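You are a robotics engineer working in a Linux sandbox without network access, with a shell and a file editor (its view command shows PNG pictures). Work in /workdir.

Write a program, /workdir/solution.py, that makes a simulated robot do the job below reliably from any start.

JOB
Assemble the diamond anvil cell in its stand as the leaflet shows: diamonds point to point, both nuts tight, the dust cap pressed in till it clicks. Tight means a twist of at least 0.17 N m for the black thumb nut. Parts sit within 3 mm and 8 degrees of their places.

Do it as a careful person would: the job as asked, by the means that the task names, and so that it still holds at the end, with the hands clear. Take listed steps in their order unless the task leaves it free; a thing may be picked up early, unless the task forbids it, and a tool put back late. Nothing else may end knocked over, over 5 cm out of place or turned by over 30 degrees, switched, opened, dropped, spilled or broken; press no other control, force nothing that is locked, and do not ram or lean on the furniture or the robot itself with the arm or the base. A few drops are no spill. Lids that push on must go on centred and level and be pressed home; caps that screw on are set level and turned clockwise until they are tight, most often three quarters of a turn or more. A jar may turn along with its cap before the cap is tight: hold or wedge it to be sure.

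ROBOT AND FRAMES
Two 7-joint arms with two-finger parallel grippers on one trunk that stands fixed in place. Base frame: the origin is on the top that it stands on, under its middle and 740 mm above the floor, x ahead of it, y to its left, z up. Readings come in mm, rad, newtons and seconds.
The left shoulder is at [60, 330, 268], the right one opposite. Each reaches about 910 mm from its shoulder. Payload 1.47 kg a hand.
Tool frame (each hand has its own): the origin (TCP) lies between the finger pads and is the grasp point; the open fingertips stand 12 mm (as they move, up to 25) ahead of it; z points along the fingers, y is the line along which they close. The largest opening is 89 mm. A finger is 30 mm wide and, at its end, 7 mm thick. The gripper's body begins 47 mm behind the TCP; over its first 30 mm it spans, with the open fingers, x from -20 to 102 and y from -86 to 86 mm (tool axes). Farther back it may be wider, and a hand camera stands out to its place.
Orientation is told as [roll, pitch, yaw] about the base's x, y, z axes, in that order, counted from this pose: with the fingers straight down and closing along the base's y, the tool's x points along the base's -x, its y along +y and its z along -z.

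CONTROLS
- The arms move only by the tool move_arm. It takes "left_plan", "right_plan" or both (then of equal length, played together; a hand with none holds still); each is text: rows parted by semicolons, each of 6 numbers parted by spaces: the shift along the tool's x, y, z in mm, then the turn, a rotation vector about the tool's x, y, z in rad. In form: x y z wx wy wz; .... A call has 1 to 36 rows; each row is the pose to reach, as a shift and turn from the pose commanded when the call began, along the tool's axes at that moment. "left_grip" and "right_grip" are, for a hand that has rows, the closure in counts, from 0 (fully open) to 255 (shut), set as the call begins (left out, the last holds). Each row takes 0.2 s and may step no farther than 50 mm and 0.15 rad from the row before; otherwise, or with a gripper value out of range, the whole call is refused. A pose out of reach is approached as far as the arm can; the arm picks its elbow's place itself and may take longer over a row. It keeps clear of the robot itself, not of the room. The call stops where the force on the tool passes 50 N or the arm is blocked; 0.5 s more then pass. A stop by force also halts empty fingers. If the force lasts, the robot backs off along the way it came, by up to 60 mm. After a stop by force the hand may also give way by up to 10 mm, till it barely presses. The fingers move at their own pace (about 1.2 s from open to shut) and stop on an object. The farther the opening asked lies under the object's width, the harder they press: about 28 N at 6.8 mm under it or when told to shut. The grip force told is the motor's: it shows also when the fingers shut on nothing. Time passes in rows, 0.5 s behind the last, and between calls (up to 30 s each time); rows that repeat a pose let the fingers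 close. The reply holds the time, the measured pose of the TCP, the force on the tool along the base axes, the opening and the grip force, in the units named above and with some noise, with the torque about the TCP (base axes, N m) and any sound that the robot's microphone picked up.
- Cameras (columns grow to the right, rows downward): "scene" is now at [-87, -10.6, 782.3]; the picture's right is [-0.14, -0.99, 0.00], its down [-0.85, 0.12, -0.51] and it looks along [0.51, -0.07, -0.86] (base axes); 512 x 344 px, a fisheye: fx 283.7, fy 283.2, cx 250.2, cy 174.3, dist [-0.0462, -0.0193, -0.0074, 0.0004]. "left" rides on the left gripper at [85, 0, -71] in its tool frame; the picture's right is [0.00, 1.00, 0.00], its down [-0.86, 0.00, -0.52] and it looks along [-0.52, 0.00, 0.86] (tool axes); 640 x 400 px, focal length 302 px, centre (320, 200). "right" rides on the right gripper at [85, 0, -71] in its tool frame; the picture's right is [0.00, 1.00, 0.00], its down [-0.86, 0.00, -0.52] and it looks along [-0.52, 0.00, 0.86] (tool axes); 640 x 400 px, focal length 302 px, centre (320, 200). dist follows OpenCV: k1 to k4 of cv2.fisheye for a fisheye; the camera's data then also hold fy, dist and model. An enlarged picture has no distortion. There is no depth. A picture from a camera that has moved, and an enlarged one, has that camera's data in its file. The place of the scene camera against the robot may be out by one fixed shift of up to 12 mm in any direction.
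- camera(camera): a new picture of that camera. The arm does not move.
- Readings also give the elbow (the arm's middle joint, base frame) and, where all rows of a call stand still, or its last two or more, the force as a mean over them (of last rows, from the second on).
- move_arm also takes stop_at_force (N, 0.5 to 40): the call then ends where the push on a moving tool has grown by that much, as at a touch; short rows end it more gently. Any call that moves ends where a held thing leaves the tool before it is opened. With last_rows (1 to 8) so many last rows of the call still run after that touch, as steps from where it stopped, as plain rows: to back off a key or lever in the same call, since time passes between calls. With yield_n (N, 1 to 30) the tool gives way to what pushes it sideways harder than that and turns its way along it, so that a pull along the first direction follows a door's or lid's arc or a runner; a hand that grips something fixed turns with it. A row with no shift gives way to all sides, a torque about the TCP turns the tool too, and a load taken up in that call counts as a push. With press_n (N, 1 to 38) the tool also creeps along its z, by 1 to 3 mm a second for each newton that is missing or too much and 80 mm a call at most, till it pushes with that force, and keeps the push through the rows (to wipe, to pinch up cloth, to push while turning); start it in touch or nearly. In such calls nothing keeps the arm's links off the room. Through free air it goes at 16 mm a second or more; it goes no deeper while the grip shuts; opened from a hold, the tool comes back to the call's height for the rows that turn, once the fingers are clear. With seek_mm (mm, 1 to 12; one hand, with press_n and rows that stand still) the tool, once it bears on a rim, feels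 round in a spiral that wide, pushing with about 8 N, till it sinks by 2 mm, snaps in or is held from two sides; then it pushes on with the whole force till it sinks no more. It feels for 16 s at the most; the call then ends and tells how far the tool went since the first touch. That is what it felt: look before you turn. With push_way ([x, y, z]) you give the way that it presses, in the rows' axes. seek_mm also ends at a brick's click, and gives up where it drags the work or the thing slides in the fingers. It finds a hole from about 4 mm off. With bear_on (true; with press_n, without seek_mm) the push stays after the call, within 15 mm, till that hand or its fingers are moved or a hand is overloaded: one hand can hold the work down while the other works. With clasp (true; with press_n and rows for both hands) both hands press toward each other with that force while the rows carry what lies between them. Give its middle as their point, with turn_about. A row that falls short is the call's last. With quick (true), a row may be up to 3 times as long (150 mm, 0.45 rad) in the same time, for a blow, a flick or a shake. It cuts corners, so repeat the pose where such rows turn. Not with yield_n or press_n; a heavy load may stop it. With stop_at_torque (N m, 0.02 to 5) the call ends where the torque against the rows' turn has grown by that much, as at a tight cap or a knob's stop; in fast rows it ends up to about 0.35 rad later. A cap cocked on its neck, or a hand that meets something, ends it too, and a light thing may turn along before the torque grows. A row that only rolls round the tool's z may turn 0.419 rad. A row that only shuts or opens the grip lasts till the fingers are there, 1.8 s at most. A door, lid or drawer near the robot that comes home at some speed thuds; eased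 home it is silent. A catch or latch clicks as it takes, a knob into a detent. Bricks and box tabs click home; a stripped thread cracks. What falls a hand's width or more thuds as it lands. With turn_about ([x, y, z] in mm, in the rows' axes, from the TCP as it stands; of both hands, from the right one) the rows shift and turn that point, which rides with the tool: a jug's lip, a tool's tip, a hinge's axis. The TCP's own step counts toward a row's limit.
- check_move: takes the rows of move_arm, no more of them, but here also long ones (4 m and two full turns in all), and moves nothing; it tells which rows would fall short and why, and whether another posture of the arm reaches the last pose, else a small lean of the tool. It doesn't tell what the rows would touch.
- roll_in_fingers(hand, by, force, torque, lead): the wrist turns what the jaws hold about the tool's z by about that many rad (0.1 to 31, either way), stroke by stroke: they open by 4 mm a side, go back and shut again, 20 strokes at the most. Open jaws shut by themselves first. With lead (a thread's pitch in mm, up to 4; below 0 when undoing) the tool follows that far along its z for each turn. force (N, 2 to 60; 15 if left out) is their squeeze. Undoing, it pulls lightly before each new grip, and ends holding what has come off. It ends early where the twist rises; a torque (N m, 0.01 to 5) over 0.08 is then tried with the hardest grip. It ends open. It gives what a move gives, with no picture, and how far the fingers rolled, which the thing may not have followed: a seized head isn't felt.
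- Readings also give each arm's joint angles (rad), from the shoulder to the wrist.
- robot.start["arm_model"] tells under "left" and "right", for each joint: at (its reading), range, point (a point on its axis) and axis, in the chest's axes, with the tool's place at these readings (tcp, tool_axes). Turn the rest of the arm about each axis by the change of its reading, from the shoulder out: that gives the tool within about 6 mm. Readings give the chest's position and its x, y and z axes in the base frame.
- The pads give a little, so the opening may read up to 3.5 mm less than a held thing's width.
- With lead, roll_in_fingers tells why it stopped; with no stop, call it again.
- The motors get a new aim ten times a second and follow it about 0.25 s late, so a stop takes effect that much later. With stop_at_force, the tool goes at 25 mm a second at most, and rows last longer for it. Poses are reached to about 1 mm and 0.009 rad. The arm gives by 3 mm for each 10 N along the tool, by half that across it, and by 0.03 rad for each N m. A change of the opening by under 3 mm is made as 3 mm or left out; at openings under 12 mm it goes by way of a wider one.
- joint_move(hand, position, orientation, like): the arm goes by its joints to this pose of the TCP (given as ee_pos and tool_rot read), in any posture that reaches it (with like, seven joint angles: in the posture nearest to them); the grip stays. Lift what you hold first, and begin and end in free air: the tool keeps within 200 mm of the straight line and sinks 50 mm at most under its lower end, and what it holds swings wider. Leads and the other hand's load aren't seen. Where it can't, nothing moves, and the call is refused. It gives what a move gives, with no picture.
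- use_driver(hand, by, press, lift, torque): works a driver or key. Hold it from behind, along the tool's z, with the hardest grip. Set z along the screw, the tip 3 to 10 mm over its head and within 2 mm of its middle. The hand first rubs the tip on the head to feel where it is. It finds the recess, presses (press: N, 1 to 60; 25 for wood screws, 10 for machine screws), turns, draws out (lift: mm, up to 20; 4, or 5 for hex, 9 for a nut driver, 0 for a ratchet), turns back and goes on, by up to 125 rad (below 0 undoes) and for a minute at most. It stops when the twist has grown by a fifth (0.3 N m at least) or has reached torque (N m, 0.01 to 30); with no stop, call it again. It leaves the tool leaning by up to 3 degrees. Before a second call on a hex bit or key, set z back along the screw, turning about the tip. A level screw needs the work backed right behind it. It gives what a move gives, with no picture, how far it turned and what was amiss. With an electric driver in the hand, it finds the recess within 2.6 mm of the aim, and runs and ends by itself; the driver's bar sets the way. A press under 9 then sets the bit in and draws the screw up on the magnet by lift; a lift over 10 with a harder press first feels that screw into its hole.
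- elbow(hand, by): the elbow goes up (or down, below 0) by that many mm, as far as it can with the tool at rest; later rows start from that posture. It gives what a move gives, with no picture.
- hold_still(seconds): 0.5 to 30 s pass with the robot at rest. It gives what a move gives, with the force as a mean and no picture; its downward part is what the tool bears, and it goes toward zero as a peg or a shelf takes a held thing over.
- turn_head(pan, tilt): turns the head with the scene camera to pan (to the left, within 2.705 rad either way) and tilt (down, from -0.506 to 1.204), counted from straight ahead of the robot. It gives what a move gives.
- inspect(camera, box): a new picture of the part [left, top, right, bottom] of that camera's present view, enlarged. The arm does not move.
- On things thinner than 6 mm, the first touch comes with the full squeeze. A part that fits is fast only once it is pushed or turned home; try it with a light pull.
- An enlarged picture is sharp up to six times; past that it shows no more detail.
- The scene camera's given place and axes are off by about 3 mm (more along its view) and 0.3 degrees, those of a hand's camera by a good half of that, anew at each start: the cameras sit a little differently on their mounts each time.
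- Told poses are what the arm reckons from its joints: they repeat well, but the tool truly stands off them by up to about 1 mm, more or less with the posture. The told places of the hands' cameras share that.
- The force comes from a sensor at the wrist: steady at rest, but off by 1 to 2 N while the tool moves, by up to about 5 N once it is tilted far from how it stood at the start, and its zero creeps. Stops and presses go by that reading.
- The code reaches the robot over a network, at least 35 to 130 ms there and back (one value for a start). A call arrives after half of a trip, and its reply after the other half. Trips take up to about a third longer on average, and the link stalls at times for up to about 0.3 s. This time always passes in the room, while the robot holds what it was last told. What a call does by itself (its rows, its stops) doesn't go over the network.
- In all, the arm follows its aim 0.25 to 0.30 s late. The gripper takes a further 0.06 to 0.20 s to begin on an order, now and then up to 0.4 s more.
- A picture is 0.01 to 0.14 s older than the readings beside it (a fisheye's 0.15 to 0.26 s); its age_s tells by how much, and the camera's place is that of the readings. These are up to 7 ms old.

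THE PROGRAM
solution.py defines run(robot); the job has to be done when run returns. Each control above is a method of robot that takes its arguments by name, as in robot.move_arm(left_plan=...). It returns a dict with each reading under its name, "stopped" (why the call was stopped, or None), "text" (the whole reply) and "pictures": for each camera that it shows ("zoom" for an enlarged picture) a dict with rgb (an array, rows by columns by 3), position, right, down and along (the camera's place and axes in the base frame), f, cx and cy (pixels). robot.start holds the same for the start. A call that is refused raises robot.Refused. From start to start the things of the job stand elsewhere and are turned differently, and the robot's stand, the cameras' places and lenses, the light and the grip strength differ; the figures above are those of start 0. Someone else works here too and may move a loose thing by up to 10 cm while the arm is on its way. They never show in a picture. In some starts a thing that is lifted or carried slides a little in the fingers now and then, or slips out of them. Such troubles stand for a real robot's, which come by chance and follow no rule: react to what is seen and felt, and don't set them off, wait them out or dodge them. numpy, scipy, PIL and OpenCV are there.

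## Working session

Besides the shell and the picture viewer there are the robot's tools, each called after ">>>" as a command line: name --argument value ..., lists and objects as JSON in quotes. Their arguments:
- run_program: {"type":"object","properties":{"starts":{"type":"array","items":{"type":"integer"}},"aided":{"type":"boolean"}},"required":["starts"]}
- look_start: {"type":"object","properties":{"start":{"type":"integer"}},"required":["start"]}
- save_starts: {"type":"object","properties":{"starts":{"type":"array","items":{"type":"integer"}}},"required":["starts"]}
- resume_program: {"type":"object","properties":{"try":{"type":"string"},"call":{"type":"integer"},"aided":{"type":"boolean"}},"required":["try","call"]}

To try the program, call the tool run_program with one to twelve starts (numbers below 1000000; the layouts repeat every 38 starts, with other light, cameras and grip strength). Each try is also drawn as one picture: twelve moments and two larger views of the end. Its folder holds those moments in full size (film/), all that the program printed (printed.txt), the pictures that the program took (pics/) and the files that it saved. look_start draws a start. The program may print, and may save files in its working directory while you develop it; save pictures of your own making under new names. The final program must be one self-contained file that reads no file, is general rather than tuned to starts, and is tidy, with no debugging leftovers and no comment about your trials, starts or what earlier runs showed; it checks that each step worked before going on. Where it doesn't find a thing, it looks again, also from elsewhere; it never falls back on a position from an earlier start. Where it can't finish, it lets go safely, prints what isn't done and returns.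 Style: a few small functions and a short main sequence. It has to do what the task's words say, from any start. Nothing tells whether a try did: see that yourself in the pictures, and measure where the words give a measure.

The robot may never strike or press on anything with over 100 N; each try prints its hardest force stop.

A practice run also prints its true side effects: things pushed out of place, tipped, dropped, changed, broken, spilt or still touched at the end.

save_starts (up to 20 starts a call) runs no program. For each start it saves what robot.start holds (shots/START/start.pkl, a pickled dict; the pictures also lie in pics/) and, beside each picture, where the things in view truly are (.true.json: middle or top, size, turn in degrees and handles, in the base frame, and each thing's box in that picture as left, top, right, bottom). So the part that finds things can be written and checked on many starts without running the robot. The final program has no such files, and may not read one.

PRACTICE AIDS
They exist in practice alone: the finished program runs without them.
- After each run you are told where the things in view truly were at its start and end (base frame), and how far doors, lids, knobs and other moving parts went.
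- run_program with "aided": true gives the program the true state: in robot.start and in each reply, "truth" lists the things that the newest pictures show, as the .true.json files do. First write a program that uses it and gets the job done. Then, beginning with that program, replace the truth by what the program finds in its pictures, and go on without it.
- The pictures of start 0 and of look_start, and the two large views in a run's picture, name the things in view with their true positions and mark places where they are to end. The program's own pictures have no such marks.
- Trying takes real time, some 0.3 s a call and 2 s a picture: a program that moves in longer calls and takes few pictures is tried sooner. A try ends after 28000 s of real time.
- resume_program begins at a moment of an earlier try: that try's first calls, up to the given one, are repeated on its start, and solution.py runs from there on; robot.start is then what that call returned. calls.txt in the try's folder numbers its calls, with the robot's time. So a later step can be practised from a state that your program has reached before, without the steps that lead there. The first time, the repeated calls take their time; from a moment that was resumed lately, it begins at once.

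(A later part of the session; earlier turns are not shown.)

>>> run_program --starts '[3,4,6,7,9,10,12,13,14,15,16,17]' --aided true

```text
start 3: the program ran to its end; ended at 1351 s after 608 calls; force stops 0; side effects: none; picture: runs/032_start3/film.png
truly, at the start (base frame, mm): blue loading stand middle [352.0, -5.0, 13.0], turned -103.0 degrees; diamond anvil middle [324.0, -119.0, 8.0], turned 49.0 degrees; studded platen middle [301.0, 171.0, 46.0], turned 70.0 degrees; drilled platen middle [188.0, 115.0, 14.0], turned 151.0 degrees; diamond anvil middle [312.0, -207.0, 18.0], turned 91.0 degrees; copper gasket ring middle [279.0, -231.0, 15.0], turned 87.0 degrees; guide pin middle [367.0, -158.0, 38.0], turned 91.0 degrees; blue spring stack middle [412.0, -288.0, 9.0], turned -82.0 degrees; guide pin middle [368.0, -206.0, 38.0], turned 91.0 degrees; blue spring stack middle [416.0, -324.0, 5.0], turned 1.0 degrees; black thumb nut middle [321.0, -316.0, 16.0], turned 110.0 degrees; black thumb nut middle [371.0, -121.0, 10.0], turned 2.0 degrees; anvil board middle [305.0, -231.0, 11.0], turned -89.0 degrees; anvil cell leaflet middle [587.0, 17.0, 133.0], turned -89.0 degrees; platen board middle [285.0, 165.0, 4.0], turned -83.0 degrees; lint-free cloth middle [337.0, -554.0, 111.0], its own corners [[433.0, -616.0, 111.0], [399.0, -462.0, 112.0], [245.0, -493.0, 113.0], [279.0, -646.0, 111.0]], 100% lying open
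truly, at the end (base frame, mm): blue loading stand middle [352.0, -5.0, 13.0], turned -103.0 degrees; brass rocker middle [353.0, -4.0, 33.0], turned -107.0 degrees; studded platen middle [353.0, -4.0, 57.0], turned 77.0 degrees; drilled platen middle [352.0, -4.0, 71.0], turned 77.0 degrees; diamond anvil middle [353.0, -4.0, 60.0], turned 146.0 degrees; copper gasket ring middle [353.0, -4.0, 52.0], turned 126.0 degrees; guide pin middle [340.0, 16.0, 52.0], turned 111.0 degrees; blue spring stack middle [360.0, 29.0, 82.0], turned 120.0 degrees; guide pin middle [365.0, -24.0, 52.0], turned 122.0 degrees; blue spring stack middle [345.0, -37.0, 82.0], turned 38.0 degrees; black thumb nut middle [360.0, 29.0, 94.0], turned 143.0 degrees; black thumb nut middle [345.0, -38.0, 94.0], turned -155.0 degrees; red dust cap middle [352.0, -4.0, 81.0], turned -110.0 degrees; lint-free cloth middle [337.0, -554.0, 111.0], its own corners [[433.0, -616.0, 111.0], [399.0, -462.0, 112.0], [245.0, -493.0, 113.0], [279.0, -646.0, 111.0]], 100% lying open; blue lab t-shirt middle [481.0, 386.0, 48.0], its own corners (two of the hem, then the upper outer ends) [[472.0, 479.0, 8.0], [501.0, 375.0, 6.0], [350.0, 463.0, 16.0], [540.0, 456.0, 5.0]], the middle of its top edge [451.0, 274.0, 8.0], 12% lying open; sponge middle [530.0, -552.0, 126.0]

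start 4: the program ran to its end; ended at 1488 s after 669 calls; force stops 0; side effects: none; picture: runs/032_start4/film.png
truly, at the start (base frame, mm): blue loading stand middle [263.0, -98.0, 13.0], turned 2.0 degrees; studded platen middle [334.0, 72.0, 46.0], turned -59.0 degrees; drilled platen middle [188.0, 37.0, 14.0], turned 77.0 degrees; copper gasket ring middle [235.0, -233.0, 15.0], turned -156.0 degrees; guide pin middle [331.0, -217.0, 38.0], turned 88.0 degrees; guide pin middle [329.0, -265.0, 38.0], turned 88.0 degrees; blue spring stack middle [335.0, -350.0, 13.0], turned -25.0 degrees; black thumb nut middle [374.0, -278.0, 9.0], turned 139.0 degrees; black thumb nut middle [366.0, -200.0, 16.0], turned -121.0 degrees; anvil cell leaflet middle [535.0, -41.0, 133.0], turned -91.0 degrees; sponge middle [473.0, -619.0, 126.0]; lint-free cloth middle [280.0, -611.0, 111.0], its own corners [[373.0, -678.0, 111.0], [347.0, -523.0, 112.0], [192.0, -546.0, 113.0], [217.0, -701.0, 111.0]], 100% lying open; sponge middle [583.0, -623.0, 126.0]; platen board middle [281.0, 98.0, 4.0], turned -94.0 degrees; anvil board middle [264.0, -287.0, 11.0], turned -92.0 degrees; blue lab t-shirt middle [472.0, 319.0, 48.0], its own corners (two of the hem, then the upper outer ends) [[467.0, 414.0, 8.0], [491.0, 308.0, 6.0], [345.0, 404.0, 16.0], [534.0, 387.0, 5.0]], the middle of its top edge [436.0, 210.0, 8.0], 12% lying open
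truly, at the end (base frame, mm): blue loading stand middle [263.0, -98.0, 13.0], turned 2.0 degrees; brass rocker middle [263.0, -97.0, 33.0], turned -133.0 degrees; diamond anvil middle [264.0, -97.0, 44.0], turned -73.0 degrees; studded platen middle [263.0, -97.0, 57.0], turned 2.0 degrees; drilled platen middle [264.0, -97.0, 71.0], turned -179.0 degrees; copper gasket ring middle [264.0, -97.0, 52.0], turned -164.0 degrees; guide pin middle [279.0, -80.0, 52.0], turned 43.0 degrees; blue spring stack middle [297.0, -96.0, 82.0], turned 162.0 degrees; guide pin middle [247.0, -114.0, 52.0], turned 50.0 degrees; blue spring stack middle [229.0, -97.0, 82.0], turned 53.0 degrees; black thumb nut middle [229.0, -98.0, 94.0], turned 100.0 degrees; black thumb nut middle [297.0, -96.0, 94.0], turned -158.0 degrees; red dust cap middle [264.0, -97.0, 81.0], turned 31.0 degrees; lint-free cloth middle [280.0, -611.0, 111.0], its own corners [[373.0, -678.0, 111.0], [347.0, -523.0, 112.0], [192.0, -546.0, 113.0], [217.0, -701.0, 111.0]], 100% lying open; sponge middle [473.0, -619.0, 126.0]; blue lab t-shirt middle [472.0, 319.0, 48.0], its own corners (two of the hem, then the upper outer ends) [[467.0, 414.0, 8.0], [491.0, 308.0, 6.0], [345.0, 404.0, 16.0], [534.0, 387.0, 5.0]], the middle of its top edge [436.0, 210.0, 8.0], 12% lying open

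start 6: the program ran to its end; ended at 1282 s after 570 calls; force stops 0; side effects: none; picture: runs/032_start6/film.png
truly, at the start (base frame, mm): blue loading stand middle [275.0, -48.0, 13.0], turned 38.0 degrees; brass rocker middle [287.0, -170.0, 14.0], turned -31.0 degrees; studded platen middle [346.0, 142.0, 46.0], turned 100.0 degrees; drilled platen middle [270.0, 152.0, 14.0], turned 117.0 degrees; diamond anvil middle [357.0, -237.0, 18.0], turned 97.0 degrees; copper gasket ring middle [269.0, -278.0, 15.0], turned -126.0 degrees; guide pin middle [406.0, -182.0, 38.0], turned 97.0 degrees; blue spring stack middle [464.0, -264.0, 7.0], turned -68.0 degrees; guide pin middle [412.0, -230.0, 38.0], turned 97.0 degrees; blue spring stack middle [396.0, -136.0, 5.0], turned 78.0 degrees; black thumb nut middle [381.0, -342.0, 16.0], turned 34.0 degrees; black thumb nut middle [457.0, -340.0, 16.0], turned 178.0 degrees; lint-free cloth middle [387.0, -574.0, 111.0], its own corners [[486.0, -633.0, 111.0], [447.0, -481.0, 112.0], [294.0, -517.0, 113.0], [333.0, -669.0, 111.0]], 100% lying open; sponge middle [581.0, -566.0, 126.0]; anvil cell leaflet middle [615.0, -30.0, 133.0], turned -86.0 degrees; anvil board middle [352.0, -262.0, 11.0], turned -83.0 degrees
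truly, at the end (base frame, mm): blue loading stand middle [275.0, -48.0, 13.0], turned 38.0 degrees; studded platen middle [275.0, -48.0, 57.0], turned 38.0 degrees; drilled platen middle [275.0, -47.0, 71.0], turned 38.0 degrees; guide pin middle [278.0, -25.0, 52.0], turned 82.0 degrees; blue spring stack middle [248.0, -68.0, 82.0], turned 141.0 degrees; guide pin middle [272.0, -71.0, 52.0], turned 90.0 degrees; blue spring stack middle [302.0, -26.0, 82.0], turned 8.0 degrees; black thumb nut middle [302.0, -27.0, 94.0], turned 63.0 degrees; black thumb nut middle [249.0, -69.0, 94.0], turned -128.0 degrees; red dust cap middle [275.0, -47.0, 81.0], turned -151.0 degrees; lint-free cloth middle [387.0, -574.0, 111.0], its own corners [[486.0, -633.0, 111.0], [447.0, -481.0, 112.0], [294.0, -517.0, 113.0], [333.0, -669.0, 111.0]], 100% lying open; blue lab t-shirt middle [497.0, 369.0, 48.0], its own corners (two of the hem, then the upper outer ends) [[484.0, 463.0, 8.0], [517.0, 360.0, 6.0], [364.0, 442.0, 16.0], [553.0, 442.0, 5.0]], the middle of its top edge [471.0, 257.0, 8.0], 12% lying open; laundry basket middle [475.0, 360.0, 45.0], turned -177.0 degrees; sponge middle [581.0, -566.0, 126.0]; platen board middle [289.0, 133.0, 4.0], turned -80.0 degrees; lint-free cloth middle [398.0, -774.0, 111.0], its own corners [[489.0, -844.0, 114.0], [469.0, -688.0, 111.0], [313.0, -705.0, 112.0], [333.0, -861.0, 111.0]], 100% lying open

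start 7: the program ran to its end; ended at 1263 s after 547 calls; force stops 0; side effects: none; picture: runs/032_start7/film.png
truly, at the start (base frame, mm): blue loading stand middle [335.0, -44.0, 13.0], turned -16.0 degrees; brass rocker middle [233.0, -223.0, 14.0], turned -2.0 degrees; studded platen middle [381.0, 83.0, 46.0], turned 166.0 degrees; drilled platen middle [272.0, 159.0, 14.0], turned -147.0 degrees; copper gasket ring middle [229.0, -164.0, 13.0], turned 45.0 degrees; guide pin middle [398.0, -181.0, 38.0], turned 88.0 degrees; blue spring stack middle [409.0, -158.0, 13.0], turned 175.0 degrees; guide pin middle [396.0, -229.0, 38.0], turned 88.0 degrees; black thumb nut middle [368.0, -301.0, 16.0], turned -14.0 degrees; black thumb nut middle [439.0, -330.0, 9.0], turned -65.0 degrees; sponge middle [542.0, -583.0, 126.0]; anvil cell leaflet middle [567.0, -61.0, 133.0], turned -95.0 degrees; lint-free cloth middle [348.0, -575.0, 111.0], its own corners [[441.0, -642.0, 111.0], [415.0, -487.0, 112.0], [260.0, -510.0, 113.0], [286.0, -665.0, 111.0]], 100% lying open; anvil board middle [331.0, -251.0, 11.0], turned -92.0 degrees; sponge middle [652.0, -586.0, 126.0]; platen board middle [326.0, 147.0, 4.0], turned -92.0 degrees
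truly, at the end (base frame, mm): blue loading stand middle [335.0, -44.0, 13.0], turned -16.0 degrees; studded platen middle [336.0, -44.0, 57.0], turned 164.0 degrees; drilled platen middle [336.0, -43.0, 71.0], turned -17.0 degrees; guide pin middle [356.0, -33.0, 52.0], turned 172.0 degrees; blue spring stack middle [368.0, -54.0, 82.0], turned -141.0 degrees; guide pin middle [316.0, -55.0, 52.0], turned 178.0 degrees; blue spring stack middle [302.0, -34.0, 82.0], turned -76.0 degrees; black thumb nut middle [368.0, -53.0, 94.0], turned -7.0 degrees; black thumb nut middle [303.0, -34.0, 94.0], turned -123.0 degrees; red dust cap middle [336.0, -43.0, 81.0], turned -129.0 degrees; lint-free cloth middle [348.0, -575.0, 111.0], its own corners [[441.0, -642.0, 111.0], [415.0, -487.0, 112.0], [260.0, -510.0, 113.0], [286.0, -665.0, 111.0]], 100% lying open; sponge middle [542.0, -583.0, 126.0]; blue lab t-shirt middle [537.0, 356.0, 48.0], its own corners (two of the hem, then the upper outer ends) [[532.0, 450.0, 8.0], [556.0, 345.0, 6.0], [410.0, 440.0, 16.0], [599.0, 424.0, 5.0]], the middle of its top edge [501.0, 246.0, 8.0], 12% lying open; laundry basket middle [514.0, 349.0, 45.0], turned 178.0 degrees; platen board middle [326.0, 147.0, 4.0], turned -92.0 degrees; lint-free cloth middle [343.0, -775.0, 111.0], its own corners [[427.0, -852.0, 114.0], [420.0, -695.0, 111.0], [263.0, -699.0, 112.0], [270.0, -857.0, 111.0]], 100% lying open

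start 9: the program ran to its end; ended at 1337 s after 591 calls; force stops 0; side effects: none; picture: runs/032_start9/film.png
truly, at the start (base frame, mm): blue loading stand middle [342.0, -96.0, 13.0], turned 50.0 degrees; studded platen middle [199.0, 151.0, 46.0], turned 11.0 degrees; drilled platen middle [204.0, 21.0, 13.0], turned -4.0 degrees; copper gasket ring middle [271.0, -240.0, 15.0], turned 162.0 degrees; blue spring stack middle [361.0, -429.0, 5.0], turned -101.0 degrees; black thumb nut middle [361.0, -285.0, 16.0], turned -78.0 degrees; sponge middle [445.0, -661.0, 126.0]; sponge middle [555.0, -672.0, 126.0]; anvil cell leaflet middle [539.0, -109.0, 133.0], turned -95.0 degrees; lint-free cloth middle [253.0, -639.0, 111.0], its own corners [[341.0, -712.0, 111.0], [326.0, -556.0, 112.0], [170.0, -568.0, 113.0], [184.0, -724.0, 111.0]], 100% lying open; platen board middle [293.0, 83.0, 4.0], turned -94.0 degrees; anvil board middle [260.0, -315.0, 11.0], turned -96.0 degrees; blue lab t-shirt middle [510.0, 276.0, 48.0], its own corners (two of the hem, then the upper outer ends) [[512.0, 370.0, 8.0], [528.0, 263.0, 6.0], [390.0, 369.0, 16.0], [577.0, 339.0, 5.0]], the middle of its top edge [466.0, 169.0, 8.0], 12% lying open; laundry basket middle [487.0, 270.0, 45.0], turned 174.0 degrees; service report middle [474.0, -865.0, 110.0], its own corners [[371.0, -789.0, 110.0], [368.0, -937.0, 110.0], [578.0, -941.0, 110.0], [581.0, -793.0, 111.0]], 100% lying open
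truly, at the end (base frame, mm): blue loading stand middle [342.0, -96.0, 13.0], turned 50.0 degrees; studded platen middle [342.0, -96.0, 57.0], turned -130.0 degrees; drilled platen middle [343.0, -95.0, 71.0], turned 49.0 degrees; guide pin middle [340.0, -72.0, 52.0], turned 95.0 degrees; blue spring stack middle [320.0, -121.0, 82.0], turned -87.0 degrees; guide pin middle [345.0, -119.0, 52.0], turned 95.0 degrees; blue spring stack middle [365.0, -69.0, 82.0], turned 102.0 degrees; black thumb nut middle [364.0, -69.0, 94.0], turned -116.0 degrees; black thumb nut middle [320.0, -122.0, 94.0], turned 44.0 degrees; red dust cap middle [343.0, -95.0, 81.0], turned -94.0 degrees; lint-free cloth middle [253.0, -639.0, 111.0], its own corners [[341.0, -712.0, 111.0], [326.0, -556.0, 112.0], [170.0, -568.0, 113.0], [184.0, -724.0, 111.0]], 100% lying open; sponge middle [445.0, -661.0, 126.0]; blue lab t-shirt middle [510.0, 276.0, 48.0], its own corners (two of the hem, then the upper outer ends) [[512.0, 370.0, 8.0], [528.0, 263.0, 6.0], [390.0, 369.0, 16.0], [577.0, 339.0, 5.0]], the middle of its top edge [466.0, 169.0, 8.0], 12% lying open; laundry basket middle [487.0, 270.0, 45.0], turned 174.0 degrees; sponge middle [555.0, -672.0, 126.0]; platen board middle [293.0, 83.0, 4.0], turned -94.0 degrees

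start 10: the program ran to its end; ended at 1397 s after 590 calls; force stops 0; side effects: none; picture: runs/032_start10/film.png
truly, at the start (base frame, mm): blue loading stand middle [262.0, -57.0, 13.0], turned 115.0 degrees; brass rocker middle [221.0, -223.0, 14.0], turned 89.0 degrees; studded platen middle [361.0, 97.0, 46.0], turned -170.0 degrees; drilled platen middle [216.0, 209.0, 13.0], turned -67.0 degrees; diamond anvil middle [307.0, -237.0, 18.0], turned 89.0 degrees; copper gasket ring middle [189.0, -280.0, 11.0], turned -132.0 degrees; guide pin middle [363.0, -189.0, 38.0], turned 89.0 degrees; blue spring stack middle [348.0, -293.0, 13.0], turned 54.0 degrees; guide pin middle [363.0, -237.0, 38.0], turned 89.0 degrees; blue spring stack middle [307.0, -320.0, 13.0], turned 50.0 degrees; black thumb nut middle [406.0, -354.0, 9.0], turned -27.0 degrees; black thumb nut middle [393.0, -301.0, 16.0], turned 37.0 degrees; anvil cell leaflet middle [584.0, -38.0, 133.0], turned -94.0 degrees; lint-free cloth middle [321.0, -584.0, 111.0], its own corners [[416.0, -649.0, 111.0], [387.0, -495.0, 112.0], [232.0, -521.0, 113.0], [261.0, -675.0, 111.0]], 100% lying open; sponge middle [515.0, -588.0, 126.0]; anvil board middle [299.0, -261.0, 11.0], turned -91.0 degrees
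truly, at the end (base frame, mm): blue loading stand middle [262.0, -57.0, 13.0], turned 115.0 degrees; studded platen middle [262.0, -57.0, 57.0], turned 115.0 degrees; drilled platen middle [262.0, -57.0, 71.0], turned -66.0 degrees; guide pin middle [284.0, -65.0, 52.0], turned 122.0 degrees; blue spring stack middle [277.0, -87.0, 82.0], turned 87.0 degrees; guide pin middle [240.0, -49.0, 52.0], turned 133.0 degrees; blue spring stack middle [248.0, -25.0, 82.0], turned 47.0 degrees; black thumb nut middle [248.0, -26.0, 94.0], turned 47.0 degrees; black thumb nut middle [277.0, -87.0, 94.0], turned 49.0 degrees; red dust cap middle [262.0, -57.0, 81.0], turned 123.0 degrees; lint-free cloth middle [321.0, -584.0, 111.0], its own corners [[416.0, -649.0, 111.0], [387.0, -495.0, 112.0], [232.0, -521.0, 113.0], [261.0, -675.0, 111.0]], 100% lying open; sponge middle [515.0, -588.0, 126.0]; blue lab t-shirt middle [493.0, 350.0, 48.0], its own corners (two of the hem, then the upper outer ends) [[486.0, 444.0, 8.0], [512.0, 340.0, 6.0], [365.0, 432.0, 16.0], [554.0, 419.0, 5.0]], the middle of its top edge [459.0, 240.0, 8.0], 12% lying open; laundry basket middle [471.0, 342.0, 45.0], turned 179.0 degrees; platen board middle [316.0, 132.0, 4.0], turned -95.0 degrees; lint-free cloth middle [319.0, -784.0, 111.0], its own corners [[405.0, -860.0, 114.0], [395.0, -703.0, 111.0], [238.0, -710.0, 112.0], [248.0, -867.0, 111.0]], 100% lying open

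start 12: the program ran to its end; ended at 1320 s after 570 calls; force stops 0; side effects: none; picture: runs/032_start12/film.png
truly, at the start (base frame, mm): blue loading stand middle [261.0, 15.0, 13.0], turned 179.0 degrees; diamond anvil middle [279.0, -245.0, 16.0], turned -179.0 degrees; studded platen middle [321.0, 176.0, 46.0], turned -162.0 degrees; drilled platen middle [191.0, 181.0, 14.0], turned -44.0 degrees; diamond anvil middle [321.0, -198.0, 18.0], turned 95.0 degrees; copper gasket ring middle [206.0, -121.0, 11.0], turned -87.0 degrees; guide pin middle [373.0, -145.0, 38.0], turned 95.0 degrees; blue spring stack middle [309.0, -292.0, 13.0], turned 151.0 degrees; guide pin middle [377.0, -193.0, 38.0], turned 95.0 degrees; blue spring stack middle [434.0, -304.0, 7.0], turned -91.0 degrees; black thumb nut middle [331.0, -123.0, 16.0], turned 0.0 degrees; black thumb nut middle [433.0, -251.0, 8.0], turned 53.0 degrees; red dust cap middle [294.0, -334.0, 9.0], turned 94.0 degrees; anvil cell leaflet middle [544.0, 42.0, 133.0], turned -87.0 degrees; anvil board middle [316.0, -222.0, 11.0], turned -85.0 degrees; lint-free cloth middle [371.0, -542.0, 111.0], its own corners [[471.0, -597.0, 111.0], [427.0, -446.0, 112.0], [275.0, -488.0, 113.0], [319.0, -639.0, 111.0]], 100% lying open
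truly, at the end (base frame, mm): blue loading stand middle [261.0, 15.0, 13.0], turned 179.0 degrees; studded platen middle [261.0, 16.0, 57.0], turned 179.0 degrees; drilled platen middle [262.0, 16.0, 71.0], turned -2.0 degrees; guide pin middle [279.0, 32.0, 52.0], turned 36.0 degrees; blue spring stack middle [295.0, 15.0, 82.0], turned -101.0 degrees; guide pin middle [245.0, 0.0, 52.0], turned -166.0 degrees; blue spring stack middle [227.0, 18.0, 82.0], turned -87.0 degrees; black thumb nut middle [295.0, 15.0, 94.0], turned -22.0 degrees; black thumb nut middle [227.0, 17.0, 94.0], turned 96.0 degrees; red dust cap middle [262.0, 16.0, 81.0], turned 98.0 degrees; lint-free cloth middle [371.0, -542.0, 111.0], its own corners [[471.0, -597.0, 111.0], [427.0, -446.0, 112.0], [275.0, -488.0, 113.0], [319.0, -639.0, 111.0]], 100% lying open; blue lab t-shirt middle [448.0, 405.0, 48.0], its own corners (two of the hem, then the upper outer ends) [[431.0, 498.0, 8.0], [467.0, 397.0, 6.0], [311.0, 473.0, 16.0], [501.0, 480.0, 5.0]], the middle of its top edge [425.0, 292.0, 8.0], 12% lying open; laundry basket middle [426.0, 395.0, 45.0], turned -175.0 degrees; sponge middle [564.0, -526.0, 126.0]; platen board middle [294.0, 177.0, 4.0], turned -82.0 degrees; lint-free cloth middle [389.0, -741.0, 111.0], its own corners [[482.0, -807.0, 114.0], [456.0, -652.0, 111.0], [301.0, -675.0, 112.0], [326.0, -831.0, 111.0]], 100% lying open

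start 13: the program ran to its end; ended at 2565 s after 1419 calls; force stops 0; side effects: none; picture: runs/032_start13/film.png
truly, at the start (base frame, mm): blue loading stand middle [265.0, -94.0, 13.0], turned 103.0 degrees; studded platen middle [329.0, 92.0, 46.0], turned 122.0 degrees; drilled platen middle [198.0, 59.0, 14.0], turned 138.0 degrees; guide pin middle [335.0, -244.0, 38.0], turned 83.0 degrees; blue spring stack middle [316.0, -427.0, 5.0], turned -153.0 degrees; guide pin middle [330.0, -292.0, 38.0], turned 83.0 degrees; blue spring stack middle [330.0, -209.0, 8.0], turned 151.0 degrees; black thumb nut middle [375.0, -335.0, 8.0], turned 78.0 degrees; black thumb nut middle [363.0, -393.0, 9.0], turned -61.0 degrees; anvil cell leaflet middle [538.0, -146.0, 133.0], turned -98.0 degrees; sponge middle [445.0, -657.0, 126.0]; lint-free cloth middle [253.0, -633.0, 111.0], its own corners [[340.0, -707.0, 111.0], [327.0, -550.0, 112.0], [170.0, -561.0, 113.0], [183.0, -717.0, 111.0]], 100% lying open; platen board middle [285.0, 79.0, 4.0], turned -92.0 degrees; anvil board middle [264.0, -309.0, 11.0], turned -97.0 degrees; sponge middle [554.0, -669.0, 126.0]; blue lab t-shirt middle [520.0, 279.0, 48.0], its own corners (two of the hem, then the upper outer ends) [[523.0, 374.0, 8.0], [538.0, 267.0, 6.0], [401.0, 374.0, 16.0], [587.0, 341.0, 5.0]], the middle of its top edge [475.0, 173.0, 8.0], 12% lying open
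truly, at the end (base frame, mm): blue loading stand middle [265.0, -94.0, 13.0], turned 103.0 degrees; brass rocker middle [266.0, -94.0, 33.0], turned -95.0 degrees; studded platen middle [265.0, -95.0, 57.0], turned 103.0 degrees; drilled platen middle [198.0, 59.0, 14.0], turned 138.0 degrees; guide pin middle [288.0, -108.0, 52.0], turned 109.0 degrees; blue spring stack middle [316.0, -427.0, 5.0], turned -153.0 degrees; guide pin middle [269.0, -115.0, 35.0], turned -39.0 degrees; blue spring stack middle [330.0, -209.0, 8.0], turned 151.0 degrees; black thumb nut middle [375.0, -335.0, 8.0], turned 78.0 degrees; black thumb nut middle [363.0, -393.0, 9.0], turned -61.0 degrees; red dust cap middle [169.0, -376.0, 17.0], turned 109.0 degrees; lint-free cloth middle [253.0, -633.0, 111.0], its own corners [[340.0, -707.0, 111.0], [327.0, -550.0, 112.0], [170.0, -561.0, 113.0], [183.0, -717.0, 111.0]], 100% lying open; sponge middle [445.0, -657.0, 126.0]; blue lab t-shirt middle [520.0, 279.0, 48.0], its own corners (two of the hem, then the upper outer ends) [[523.0, 374.0, 8.0], [538.0, 267.0, 6.0], [401.0, 374.0, 16.0], [587.0, 341.0, 5.0]], the middle of its top edge [475.0, 173.0, 8.0], 12% lying open; laundry basket middle [497.0, 274.0, 45.0], turned 173.0 degrees; sponge middle [554.0, -669.0, 126.0]

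start 14: the program ran to its end; ended at 1370 s after 579 calls; force stops 0; side effects: none; picture: runs/032_start14/film.png
truly, at the start (base frame, mm): blue loading stand middle [288.0, -163.0, 13.0], turned -10.0 degrees; brass rocker middle [166.0, -323.0, 10.0], turned -117.0 degrees; studded platen middle [363.0, 34.0, 46.0], turned -141.0 degrees; drilled platen middle [197.0, -27.0, 13.0], turned 47.0 degrees; diamond anvil middle [282.0, -324.0, 18.0], turned 84.0 degrees; copper gasket ring middle [178.0, -231.0, 11.0], turned -5.0 degrees; guide pin middle [342.0, -282.0, 38.0], turned 84.0 degrees; blue spring stack middle [385.0, -253.0, 9.0], turned -84.0 degrees; guide pin middle [337.0, -330.0, 38.0], turned 84.0 degrees; blue spring stack middle [360.0, -430.0, 13.0], turned 78.0 degrees; black thumb nut middle [333.0, -378.0, 16.0], turned 84.0 degrees; black thumb nut middle [435.0, -446.0, 8.0], turned 3.0 degrees; sponge middle [459.0, -692.0, 126.0]; lint-free cloth middle [266.0, -672.0, 111.0], its own corners [[355.0, -745.0, 111.0], [339.0, -588.0, 112.0], [183.0, -601.0, 113.0], [198.0, -758.0, 111.0]], 100% lying open; anvil cell leaflet middle [562.0, -180.0, 133.0], turned -97.0 degrees; platen board middle [308.0, 27.0, 4.0], turned -99.0 degrees
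truly, at the end (base frame, mm): blue loading stand middle [288.0, -163.0, 13.0], turned -10.0 degrees; brass rocker middle [289.0, -163.0, 33.0], turned -126.0 degrees; studded platen middle [289.0, -163.0, 57.0], turned 170.0 degrees; drilled platen middle [288.0, -164.0, 71.0], turned -10.0 degrees; copper gasket ring middle [289.0, -164.0, 52.0], turned -143.0 degrees; guide pin middle [308.0, -150.0, 52.0], turned -176.0 degrees; blue spring stack middle [322.0, -170.0, 82.0], turned 34.0 degrees; guide pin middle [270.0, -176.0, 52.0], turned -176.0 degrees; blue spring stack middle [256.0, -157.0, 82.0], turned -155.0 degrees; black thumb nut middle [322.0, -169.0, 94.0], turned -75.0 degrees; black thumb nut middle [255.0, -157.0, 94.0], turned 13.0 degrees; red dust cap middle [288.0, -164.0, 81.0], turned -48.0 degrees; lint-free cloth middle [266.0, -672.0, 111.0], its own corners [[355.0, -745.0, 111.0], [339.0, -588.0, 112.0], [183.0, -601.0, 113.0], [198.0, -758.0, 111.0]], 100% lying open; sponge middle [459.0, -692.0, 126.0]; blue lab t-shirt middle [517.0, 245.0, 48.0], its own corners (two of the hem, then the upper outer ends) [[518.0, 339.0, 8.0], [535.0, 232.0, 6.0], [396.0, 337.0, 16.0], [583.0, 308.0, 5.0]], the middle of its top edge [474.0, 137.0, 8.0], 12% lying open; laundry basket middle [494.0, 239.0, 45.0], turned 174.0 degrees

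start 15: the program ran to its end; ended at 1267 s after 550 calls; force stops 0; side effects: none; picture: runs/032_start15/film.png
truly, at the start (base frame, mm): blue loading stand middle [310.0, -52.0, 13.0], turned -6.0 degrees; studded platen middle [382.0, 119.0, 46.0], turned 92.0 degrees; drilled platen middle [268.0, 191.0, 13.0], turned 65.0 degrees; copper gasket ring middle [232.0, -248.0, 15.0], turned -126.0 degrees; guide pin middle [371.0, -184.0, 38.0], turned 90.0 degrees; blue spring stack middle [401.0, -279.0, 13.0], turned -1.0 degrees; guide pin middle [370.0, -232.0, 38.0], turned 90.0 degrees; black thumb nut middle [352.0, -293.0, 16.0], turned -24.0 degrees; black thumb nut middle [378.0, -353.0, 16.0], turned 35.0 degrees; sponge middle [480.0, -601.0, 126.0]; anvil cell leaflet middle [591.0, -81.0, 133.0], turned -94.0 degrees; sponge middle [589.0, -611.0, 126.0]; lint-free cloth middle [287.0, -581.0, 111.0], its own corners [[376.0, -654.0, 111.0], [359.0, -497.0, 112.0], [203.0, -511.0, 113.0], [219.0, -667.0, 111.0]], 100% lying open; platen board middle [324.0, 117.0, 4.0], turned -88.0 degrees; service report middle [511.0, -805.0, 110.0], its own corners [[406.0, -730.0, 110.0], [405.0, -878.0, 110.0], [615.0, -880.0, 110.0], [616.0, -732.0, 111.0]], 100% lying open; anvil board middle [306.0, -255.0, 11.0], turned -90.0 degrees
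truly, at the end (base frame, mm): blue loading stand middle [310.0, -52.0, 13.0], turned -6.0 degrees; studded platen middle [310.0, -51.0, 57.0], turned 174.0 degrees; drilled platen middle [310.0, -51.0, 71.0], turned -6.0 degrees; guide pin middle [328.0, -37.0, 52.0], turned 19.0 degrees; blue spring stack middle [344.0, -55.0, 82.0], turned 92.0 degrees; guide pin middle [292.0, -66.0, 52.0], turned -172.0 degrees; blue spring stack middle [276.0, -47.0, 82.0], turned 22.0 degrees; black thumb nut middle [344.0, -55.0, 94.0], turned -18.0 degrees; black thumb nut middle [276.0, -48.0, 94.0], turned -15.0 degrees; red dust cap middle [310.0, -51.0, 81.0], turned 161.0 degrees; lint-free cloth middle [287.0, -581.0, 111.0], its own corners [[376.0, -654.0, 111.0], [359.0, -497.0, 112.0], [203.0, -511.0, 113.0], [219.0, -667.0, 111.0]], 100% lying open; sponge middle [480.0, -601.0, 126.0]; blue lab t-shirt middle [535.0, 336.0, 48.0], its own corners (two of the hem, then the upper outer ends) [[536.0, 430.0, 8.0], [553.0, 324.0, 6.0], [413.0, 428.0, 16.0], [601.0, 399.0, 5.0]], the middle of its top edge [492.0, 229.0, 8.0], 12% lying open; laundry basket middle [512.0, 330.0, 45.0], turned 175.0 degrees; sponge middle [589.0, -611.0, 126.0]; platen board middle [324.0, 117.0, 4.0], turned -88.0 degrees

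start 16: the program ran to its end; ended at 1304 s after 553 calls; force stops 0; side effects: none; picture: runs/032_start16/film.png
truly, at the start (base frame, mm): blue loading stand middle [339.0, -50.0, 13.0], turned -68.0 degrees; brass rocker middle [202.0, -261.0, 14.0], turned 57.0 degrees; studded platen middle [354.0, 164.0, 46.0], turned -126.0 degrees; drilled platen middle [222.0, 173.0, 14.0], turned 66.0 degrees; copper gasket ring middle [203.0, -178.0, 15.0], turned -104.0 degrees; guide pin middle [357.0, -186.0, 38.0], turned 86.0 degrees; blue spring stack middle [341.0, -321.0, 13.0], turned -50.0 degrees; guide pin middle [354.0, -234.0, 38.0], turned 86.0 degrees; black thumb nut middle [387.0, -232.0, 16.0], turned -9.0 degrees; black thumb nut middle [375.0, -373.0, 8.0], turned -109.0 degrees; anvil cell leaflet middle [562.0, -42.0, 133.0], turned -85.0 degrees; sponge middle [487.0, -592.0, 126.0]; lint-free cloth middle [294.0, -579.0, 111.0], its own corners [[385.0, -648.0, 111.0], [364.0, -492.0, 112.0], [208.0, -511.0, 113.0], [229.0, -667.0, 111.0]], 100% lying open; sponge middle [597.0, -599.0, 126.0]; platen board middle [295.0, 139.0, 4.0], turned -101.0 degrees; blue lab t-shirt middle [514.0, 346.0, 48.0], its own corners (two of the hem, then the upper outer ends) [[512.0, 440.0, 8.0], [532.0, 334.0, 6.0], [389.0, 434.0, 16.0], [578.0, 411.0, 5.0]], the middle of its top edge [474.0, 237.0, 8.0], 12% lying open
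truly, at the end (base frame, mm): blue loading stand middle [339.0, -51.0, 13.0], turned -68.0 degrees; studded platen middle [339.0, -50.0, 57.0], turned -68.0 degrees; drilled platen middle [340.0, -50.0, 71.0], turned 111.0 degrees; guide pin middle [361.0, -60.0, 52.0], turned 96.0 degrees; blue spring stack middle [352.0, -81.0, 82.0], turned 63.0 degrees; guide pin middle [318.0, -41.0, 52.0], turned 126.0 degrees; blue spring stack middle [327.0, -18.0, 82.0], turned -5.0 degrees; black thumb nut middle [352.0, -82.0, 94.0], turned -17.0 degrees; black thumb nut middle [327.0, -19.0, 94.0], turned -137.0 degrees; red dust cap middle [340.0, -50.0, 81.0], turned 163.0 degrees; lint-free cloth middle [294.0, -579.0, 111.0], its own corners [[385.0, -648.0, 111.0], [364.0, -492.0, 112.0], [208.0, -511.0, 113.0], [229.0, -667.0, 111.0]], 100% lying open; sponge middle [487.0, -592.0, 126.0]; blue lab t-shirt middle [514.0, 346.0, 48.0], its own corners (two of the hem, then the upper outer ends) [[512.0, 440.0, 8.0], [532.0, 334.0, 6.0], [389.0, 434.0, 16.0], [578.0, 411.0, 5.0]], the middle of its top edge [474.0, 237.0, 8.0], 12% lying open; laundry basket middle [491.0, 339.0, 45.0], turned 176.0 degrees; platen board middle [295.0, 139.0, 4.0], turned -101.0 degrees; sponge middle [597.0, -599.0, 126.0]

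start 17: the program ran to its end; ended at 2025 s after 937 calls; force stops 0; side effects: none; picture: runs/032_start17/film.png
truly, at the start (base frame, mm): blue loading stand middle [374.0, -76.0, 13.0], turned -75.0 degrees; diamond anvil middle [337.0, -160.0, 8.0], turned 175.0 degrees; studded platen middle [386.0, 89.0, 46.0], turned 140.0 degrees; drilled platen middle [226.0, 173.0, 11.0], turned -76.0 degrees; copper gasket ring middle [263.0, -249.0, 15.0], turned 40.0 degrees; guide pin middle [382.0, -213.0, 38.0], turned 86.0 degrees; blue spring stack middle [421.0, -319.0, 7.0], turned -95.0 degrees; guide pin middle [379.0, -261.0, 38.0], turned 86.0 degrees; blue spring stack middle [428.0, -228.0, 5.0], turned 122.0 degrees; black thumb nut middle [376.0, -309.0, 16.0], turned 86.0 degrees; black thumb nut middle [389.0, -393.0, 11.0], turned -156.0 degrees; anvil cell leaflet middle [575.0, -45.0, 133.0], turned -92.0 degrees; sponge middle [511.0, -620.0, 126.0]; platen board middle [340.0, 109.0, 4.0], turned -94.0 degrees; lint-free cloth middle [318.0, -605.0, 111.0], its own corners [[408.0, -675.0, 111.0], [388.0, -519.0, 112.0], [232.0, -536.0, 113.0], [252.0, -692.0, 111.0]], 100% lying open; anvil board middle [313.0, -280.0, 11.0], turned -94.0 degrees
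truly, at the end (base frame, mm): blue loading stand middle [375.0, -76.0, 13.0], turned -75.0 degrees; studded platen middle [375.0, -76.0, 57.0], turned 105.0 degrees; drilled platen middle [376.0, -76.0, 71.0], turned -76.0 degrees; guide pin middle [395.0, -88.0, 52.0], turned 107.0 degrees; blue spring stack middle [367.0, -43.0, 82.0], turned 165.0 degrees; guide pin middle [355.0, -65.0, 52.0], turned 121.0 degrees; blue spring stack middle [384.0, -109.0, 82.0], turned -17.0 degrees; black thumb nut middle [384.0, -109.0, 94.0], turned 74.0 degrees; black thumb nut middle [366.0, -43.0, 94.0], turned 29.0 degrees; red dust cap middle [376.0, -76.0, 81.0], turned -82.0 degrees; lint-free cloth middle [318.0, -605.0, 111.0], its own corners [[408.0, -675.0, 111.0], [388.0, -519.0, 112.0], [232.0, -536.0, 113.0], [252.0, -692.0, 111.0]], 100% lying open; sponge middle [511.0, -620.0, 126.0]; blue lab t-shirt middle [543.0, 318.0, 48.0], its own corners (two of the hem, then the upper outer ends) [[541.0, 413.0, 8.0], [561.0, 307.0, 6.0], [419.0, 407.0, 16.0], [607.0, 383.0, 5.0]], the middle of its top edge [503.0, 210.0, 8.0], 12% lying open; laundry basket middle [520.0, 312.0, 45.0], turned 176.0 degrees; platen board middle [340.0, 109.0, 4.0], turned -94.0 degrees; lint-free cloth middle [304.0, -804.0, 111.0], its own corners [[385.0, -885.0, 114.0], [385.0, -727.0, 111.0], [227.0, -726.0, 112.0], [228.0, -883.0, 111.0]], 100% lying open
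```

```bash
cd /workdir && cp -r src v/src_032 && ./sm 032 && for d in runs/032_start*; do grep '!!' $d/log.txt | cut -c1-110 | uniq -c | sed "s/^/${d#runs/032_}/"; done; ./ev 032_start13 'step 5 PIN' 60
```

```text
032_start10: 2 2 2 1 1 2 2 2 2 2 2 2 2 2 2 2 1 1  | 0 undone | end t 1396.9 real 2164 cpu 188
032_start12: 2 2 2 2 2 2 2 2 2 3 2 2 2 2 1 1  | 0 undone | end t 1319.7 real 2097 cpu 159
032_start13: 2 3 2 2 2 2 19 1  | 10 undone | end t 2564.8 real 3155 cpu 675
032_start14: 2 3 2 2 2 2 2 2 2 2 2 2 2 2 1 1  | 0 undone | end t 1369.7 real 2221 cpu 171
032_start15: 2 2 2 2 2 2 2 2 2 2 2 2 2 2 1 1  | 0 undone | end t 1266.8 real 2050 cpu 164
032_start16: 2 2 2 2 2 2 2 2 2 2 2 2 2 2 1 1  | 0 undone | end t 1303.7 real 2158 cpu 161
032_start17: 2 2 4 2 2 2 2 2 2 3 2 15 2 4 1 1  | 0 undone | end t 2024.6 real 2853 cpu 331
032_start3: 2 2 2 2 2 2 3 2 2 2 2 3 2 2 1 1  | 0 undone | end t 1350.8 real 2162 cpu 184
032_start4: 3 2 1 1 3 2 2 2 2 2 2 2 2 2 2 2 1 1  | 0 undone | end t 1487.5 real 2282 cpu 208
032_start6: 2 2 2 2 2 2 2 2 2 3 2 2 2 2 1 1  | 0 undone | end t 1282.4 real 2021 cpu 161
032_start7: 2 2 2 2 2 2 2 2 2 2 2 2 2 2 1 1  | 0 undone | end t 1262.5 real 2027 cpu 169
032_start9: 2 2 2 2 2 2 2 2 2 2 2 3 2 2 1 1  | 0 undone | end t 1336.6 real 2108 cpu 179
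start10      1 !! copper gasket: the fingers did not close on it
start13      1 !! brass rocker: the fingers did not close on it
start13      1 !! guide pin: the right arm stopped in row 16 (right hand): the held thing left the tool; the commanded pose i
start13      1 !! guide pin: it is not in sight
start13      2 !! guide pin: there is no room for the hand
start13     10 !! guide pin: it is not in sight
start13      1 !! guide pin: there is no room for the hand
start13      7 !! guide pin: it is not in sight
start13      1 !! Not done: place guide pin
start13      1 !! Not done: place drilled platen
start13      2 !! Not done: place spring stack
start13      2 !! Not done: place thumb nut
start13      2 !! Not done: tighten thumb nut
start13      1 !! Not done: place dust cap
start13      1 !! Not done: press home dust cap
start17      1 !! thumb nut: the fingers did not close on it
start3      1 !! guide pin: it is not in sight
start4      1 !! studded platen: the left arm stopped in row 9 (left hand): the held thing left the tool; the commanded pose
start4      1 !! diamond anvil: the right arm stopped in row 5 (right hand): the held thing left the tool; the commanded pos
start9      1 !! thumb nut: the right arm stopped in row 8 (right hand): the held thing left the tool; the commanded pose is
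== step 5 PIN call 317
 ex k39 [ 335.7 -244.1 38.2] -> PIN [ 335.7 -244.2 38. ] t0 h-0 err [ 0.7 -0.2 0. ] true t0
 take_hold right cost -0.3 [ 335.7 -244.2 81.2] lean [-0. 0.] yaw -162 hold phi 0 at [ 0. 0. 43.2] w8 direct True 1s
 #327 {'sf': 5} [335.8, -244.0, 81.2]  w 13.5 
 insert right cost -0.1 [ 285.8 -107.3 95.2] lean [0.2 0.2] yaw -138 0s
 in hand k40 [ 0.1 -0.3 0.3] [-0.4 0.3 -0. ] err [-0.2 0.7 -0.7] true t1 PIN:36/0.83
 stand k41 [-0.3 0.2 -0. ] -0.01
 insert right cost -0.2 [ 286.1 -107.4 95.5] lean [0.3 0.6] yaw -138 0s
 #336 {'sf': 4} [285.8, -107.1, 95.1]  w 8.0 {'touch'}
== step 5 PIN call 338
 ex k42 [ 285.3 -106.9 51.6] -> PIN [ 285. -107.4 51.9] t0 h-137 err [ 0. 0.6 -0.1] true t0
== step 6 PIN call 344
 ex k43 [ 330.5 -292.1 38.1] -> PIN [ 330.2 -292. 38. ] t0 h0 err [ 0.2 0. -0. ] true t0
 take_hold right cost -0.3 [ 330.2 -292. 81.2] lean [0. 0.] yaw -167 hold phi 0 at [ 0. 0. 43.2] w8 direct True 2s
 #354 {'sf': 5} [330.4, -291.9, 80.5]  w 14.0 
 insert right cost 0.7 [246.1 -82. 94.5] lean [-0.2 0.2] yaw -107 0s
 #358  [254.1, -131.3, 181.9]  w 0.0 {'stopped in row 16 (right hand): the held thing left the tool'}
!! guide pin: the right arm stopped in row 16 (right hand): the held thing left the tool
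-- survey PIN call 358
look round k44
 ex k45 [245.4 -81.6 56. ] -> None
 ex k46 [ 236 -104 24] -> None
 ex k47 [294 -88 24] -> None
 ex k48 [ 335.6 -244.1 11.9] -> None
 ex k49 [ 329.9 -291.8 11.9] -> None
 ex k50 [ 178 -300 14] -> None
== step 6 PIN call 411
!! guide pin: it is not in sight
-- survey PIN call 411
look round k51
 ex k52 [245.5 -81.6 56. ] -> None
 no: (row 18: the arm would meet the robot's body; short by 19.0 mm and 0.0 rad; another posture 
 (14 no)
!! guide pin: there is no room for the hand
-- survey PIN call 449
look round k53
 ex k54 [245.5 -81.8 56. ] -> None
 ex k55 [ 236 -100 24] -> None
 no: (row 19: the arm would meet the robot's body; short by 47.0 mm and 0.0 rad; another posture of th
 (13 no)
!! guide pin: there is no room for the hand
-- survey PIN call 491
look round k56
 ex k57 [245.6 -81.9 56. ] -> None
 ex k58 [294 -84 24] -> None
 ex k59 [ 335.6 -244.1 11.9] -> None
 ex k60 [ 329.9 -291.8 11.9] -> None
 ex k61 [ 178 -304 14] -> None
 ex k62 [206 118 14] -> None
== step 6 PIN call 543
!! guide pin: it is not in sight
-- survey PIN call 543
look round k63
 ex k64 [246. -81.9 56. ] -> None
 ex k65 [ 236 -102 24] -> None
 ex k66 [ 182 -258 14] -> None
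 ex k67 [436 134 7] -> None
 ex k68 [324 310 7] -> None
 ex k69 [ 230 -432 7] -> None
== step 6 PIN call 594
```

```bash
cd /workdir && cat kv2.py; python3 kv2.py 032 13:45 13:46 13:47; grep -E 'k4[5-7] ' runs/032_start13/log.txt; ./ev 032_start17 'step 11 NUT' 44
```

```text
# usage: kv2.py RUN start:n ... : raw kept views
from dev import *
ims=[]
for a in sys.argv[2:]:
    s,n=a.split(':'); d=K(sys.argv[1]+'_start'+s,int(n))
    for v in d['views']: ims.append(draw(v,[],gamma=.7)[:,110:530])
mont(ims,'v/a.png',4,1)
  examine k45 [245.4 -81.6  56. ] -> None | PIN:11/0.49x PIN:22/0.51x PIN:-20/0.22x
  examine k46 [ 236 -104   24] -> None | PIN:7/0.40x PIN:17/0.44x
  examine k47 [294 -88  24] -> None | PIN:23/0.50x PIN:49/0.55x PIN:49/0.55x
== step 11 NUT call 534
 ex k62 [ 389.2 -393.3 11.3] -> NUT [ 389.4 -393.2 11.4] t53 h-94 err [ 0.4 -0.2 0.4] true t53
 take_hold right cost 10.9 [ 389. -398.3 36.1] lean [ 7.9 -0.6] yaw -94 hold phi 45 at [ 1.7 0. 25.2] w25 direct False 2s
 #544 {'sf': 5} [388.7, -397.8, 35.7]  w 31.7 
 set_down right cost 2.2 [ 175.6 -228.3 31.3] lean [-26. 15.] yaw -120 2s
 #549 {'sf': 4} [175.5, -228.3, 36.5]  w 24.4 
 #550 {'sf': 3} [175.8, -228.2, 31.6]  w 24.4 {'touch'}
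== step 11 NUT call 552
 ex k63 [ 170.4 -238. 9.4] -> NUT [ 172.3 -235.9 7.6] t0 h-0 err [ 0.3 0.1 -0.4] true t0
 take_hold right cost 9.4 [ 176.6 -230.8 31.6] lean [-23. 19.2] yaw -130 hold phi 30 at [ 6.2 0. 24.1] w25 direct False 5s
 #562 {'sf': 5} [177.0, -230.4, 31.8]  w 31.4 
 set_down right cost 0.2 [ 176.9 -225. 31.5] lean [-21.2 21.2] yaw -135 2s
 #567 {'sf': 4} [177.0, -225.3, 36.0]  w 24.8 
 #568 {'sf': 3} [177.1, -224.9, 31.6]  w 24.8 {'touch'}
== step 11 NUT call 570
 ex k64 [ 172.2 -230. 7.7] -> NUT [ 172.5 -229.9 8.2] t1 h-1 err [0.5 0.1 0.2] true t0
 take_hold right cost 9.4 [ 177.4 -225.4 32.1] lean [-20.2 22.2] yaw -138 hold phi 30 at [ 6.2 0. 24.1] w25 direct False 5s
 #580 {'sf': 5} [177.6, -224.6, 31.8]  w 30.4 
 set_down right cost 0.2 [ 177.4 -220.7 31.3] lean [-21.2 21.2] yaw -135 2s
 #585 {'sf': 4} [177.1, -220.8, 36.6]  w 24.8 
 #586 {'sf': 3} [177.5, -219.9, 32.0]  w 24.8 {'touch'}
== step 11 NUT call 588
 ex k65 [ 172. -225.2 8.2] -> NUT [ 172.1 -225.4 7.7] t0 h-135 err [ 0.1 -0.4 -0.3] true t0
 take_hold right cost 9.4 [ 179.5 -218. 30. ] lean [-10.6 10.6] yaw -135 hold phi 15 at [-4.4 0. 24.3] w25 direct False 5s
 #598 {'sf': 5} [179.7, -217.5, 30.3]  w 30.7 
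 set_down right cost 0.1 [ 179.8 -210.2 29.9] lean [-10.6 10.6] yaw -135 2s
 #603 {'sf': 4} [179.8, -210.4, 34.9]  w 24.8 
 #604 {'sf': 3} [180.0, -209.9, 30.1]  w 24.8 {'touch'}
== step 11 NUT call 606
 ex k66 [ 172.2 -217.6 7.7] -> NUT [ 172.4 -217.9 7.7] t0 h-0 err [ 0.4 -0.9 -0.3] true t0
 take_hold right cost 8.9 [ 176.7 -214.2 31.4] lean [-9.7 11.5] yaw -140 hold phi 15 at [ 0.6 0. 24.3] w25 direct False 6s
 #616 {'sf': 5} [176.8, -213.9, 31.2]  w 31.4 
!! thumb nut: the fingers did not close on it
-- survey NUT call 619
look round k67
 ex k68 [365.4 -44.2 97.9] -> None
 ex k69 [ 164 -290 7] -> NUT [ 166.3 -289. 8. ] t1 h-0 err [ 0.3 0. -0. ] true t0
== step 11 NUT call 647
 ex k70 [ 166.3 -289. 8. ] -> NUT [ 166.4 -289. 8. ] t1 h-0 err [ 0.4 -0. 0. ] true t0
 take_hold right cost 9.9 [ 166.9 -288.8 35.5] lean [-8.9 28.7] yaw -163 hold phi 30 at [13.2 0. 24.1] w25 direct False 4s
 #657 {'sf': 5} [167.2, -289.3, 35.4]  w 31.7 
 set_down right cost 0.3 [ 172.6 -215.4 35. ] lean [-21.2 21.2] yaw -135 2s
 #662 {'sf': 4} [172.7, -215.4, 39.7]  w 24.8 
 #663 {'sf': 3} [173.0, -215.6, 35.5]  w 24.8 {'touch'}
```

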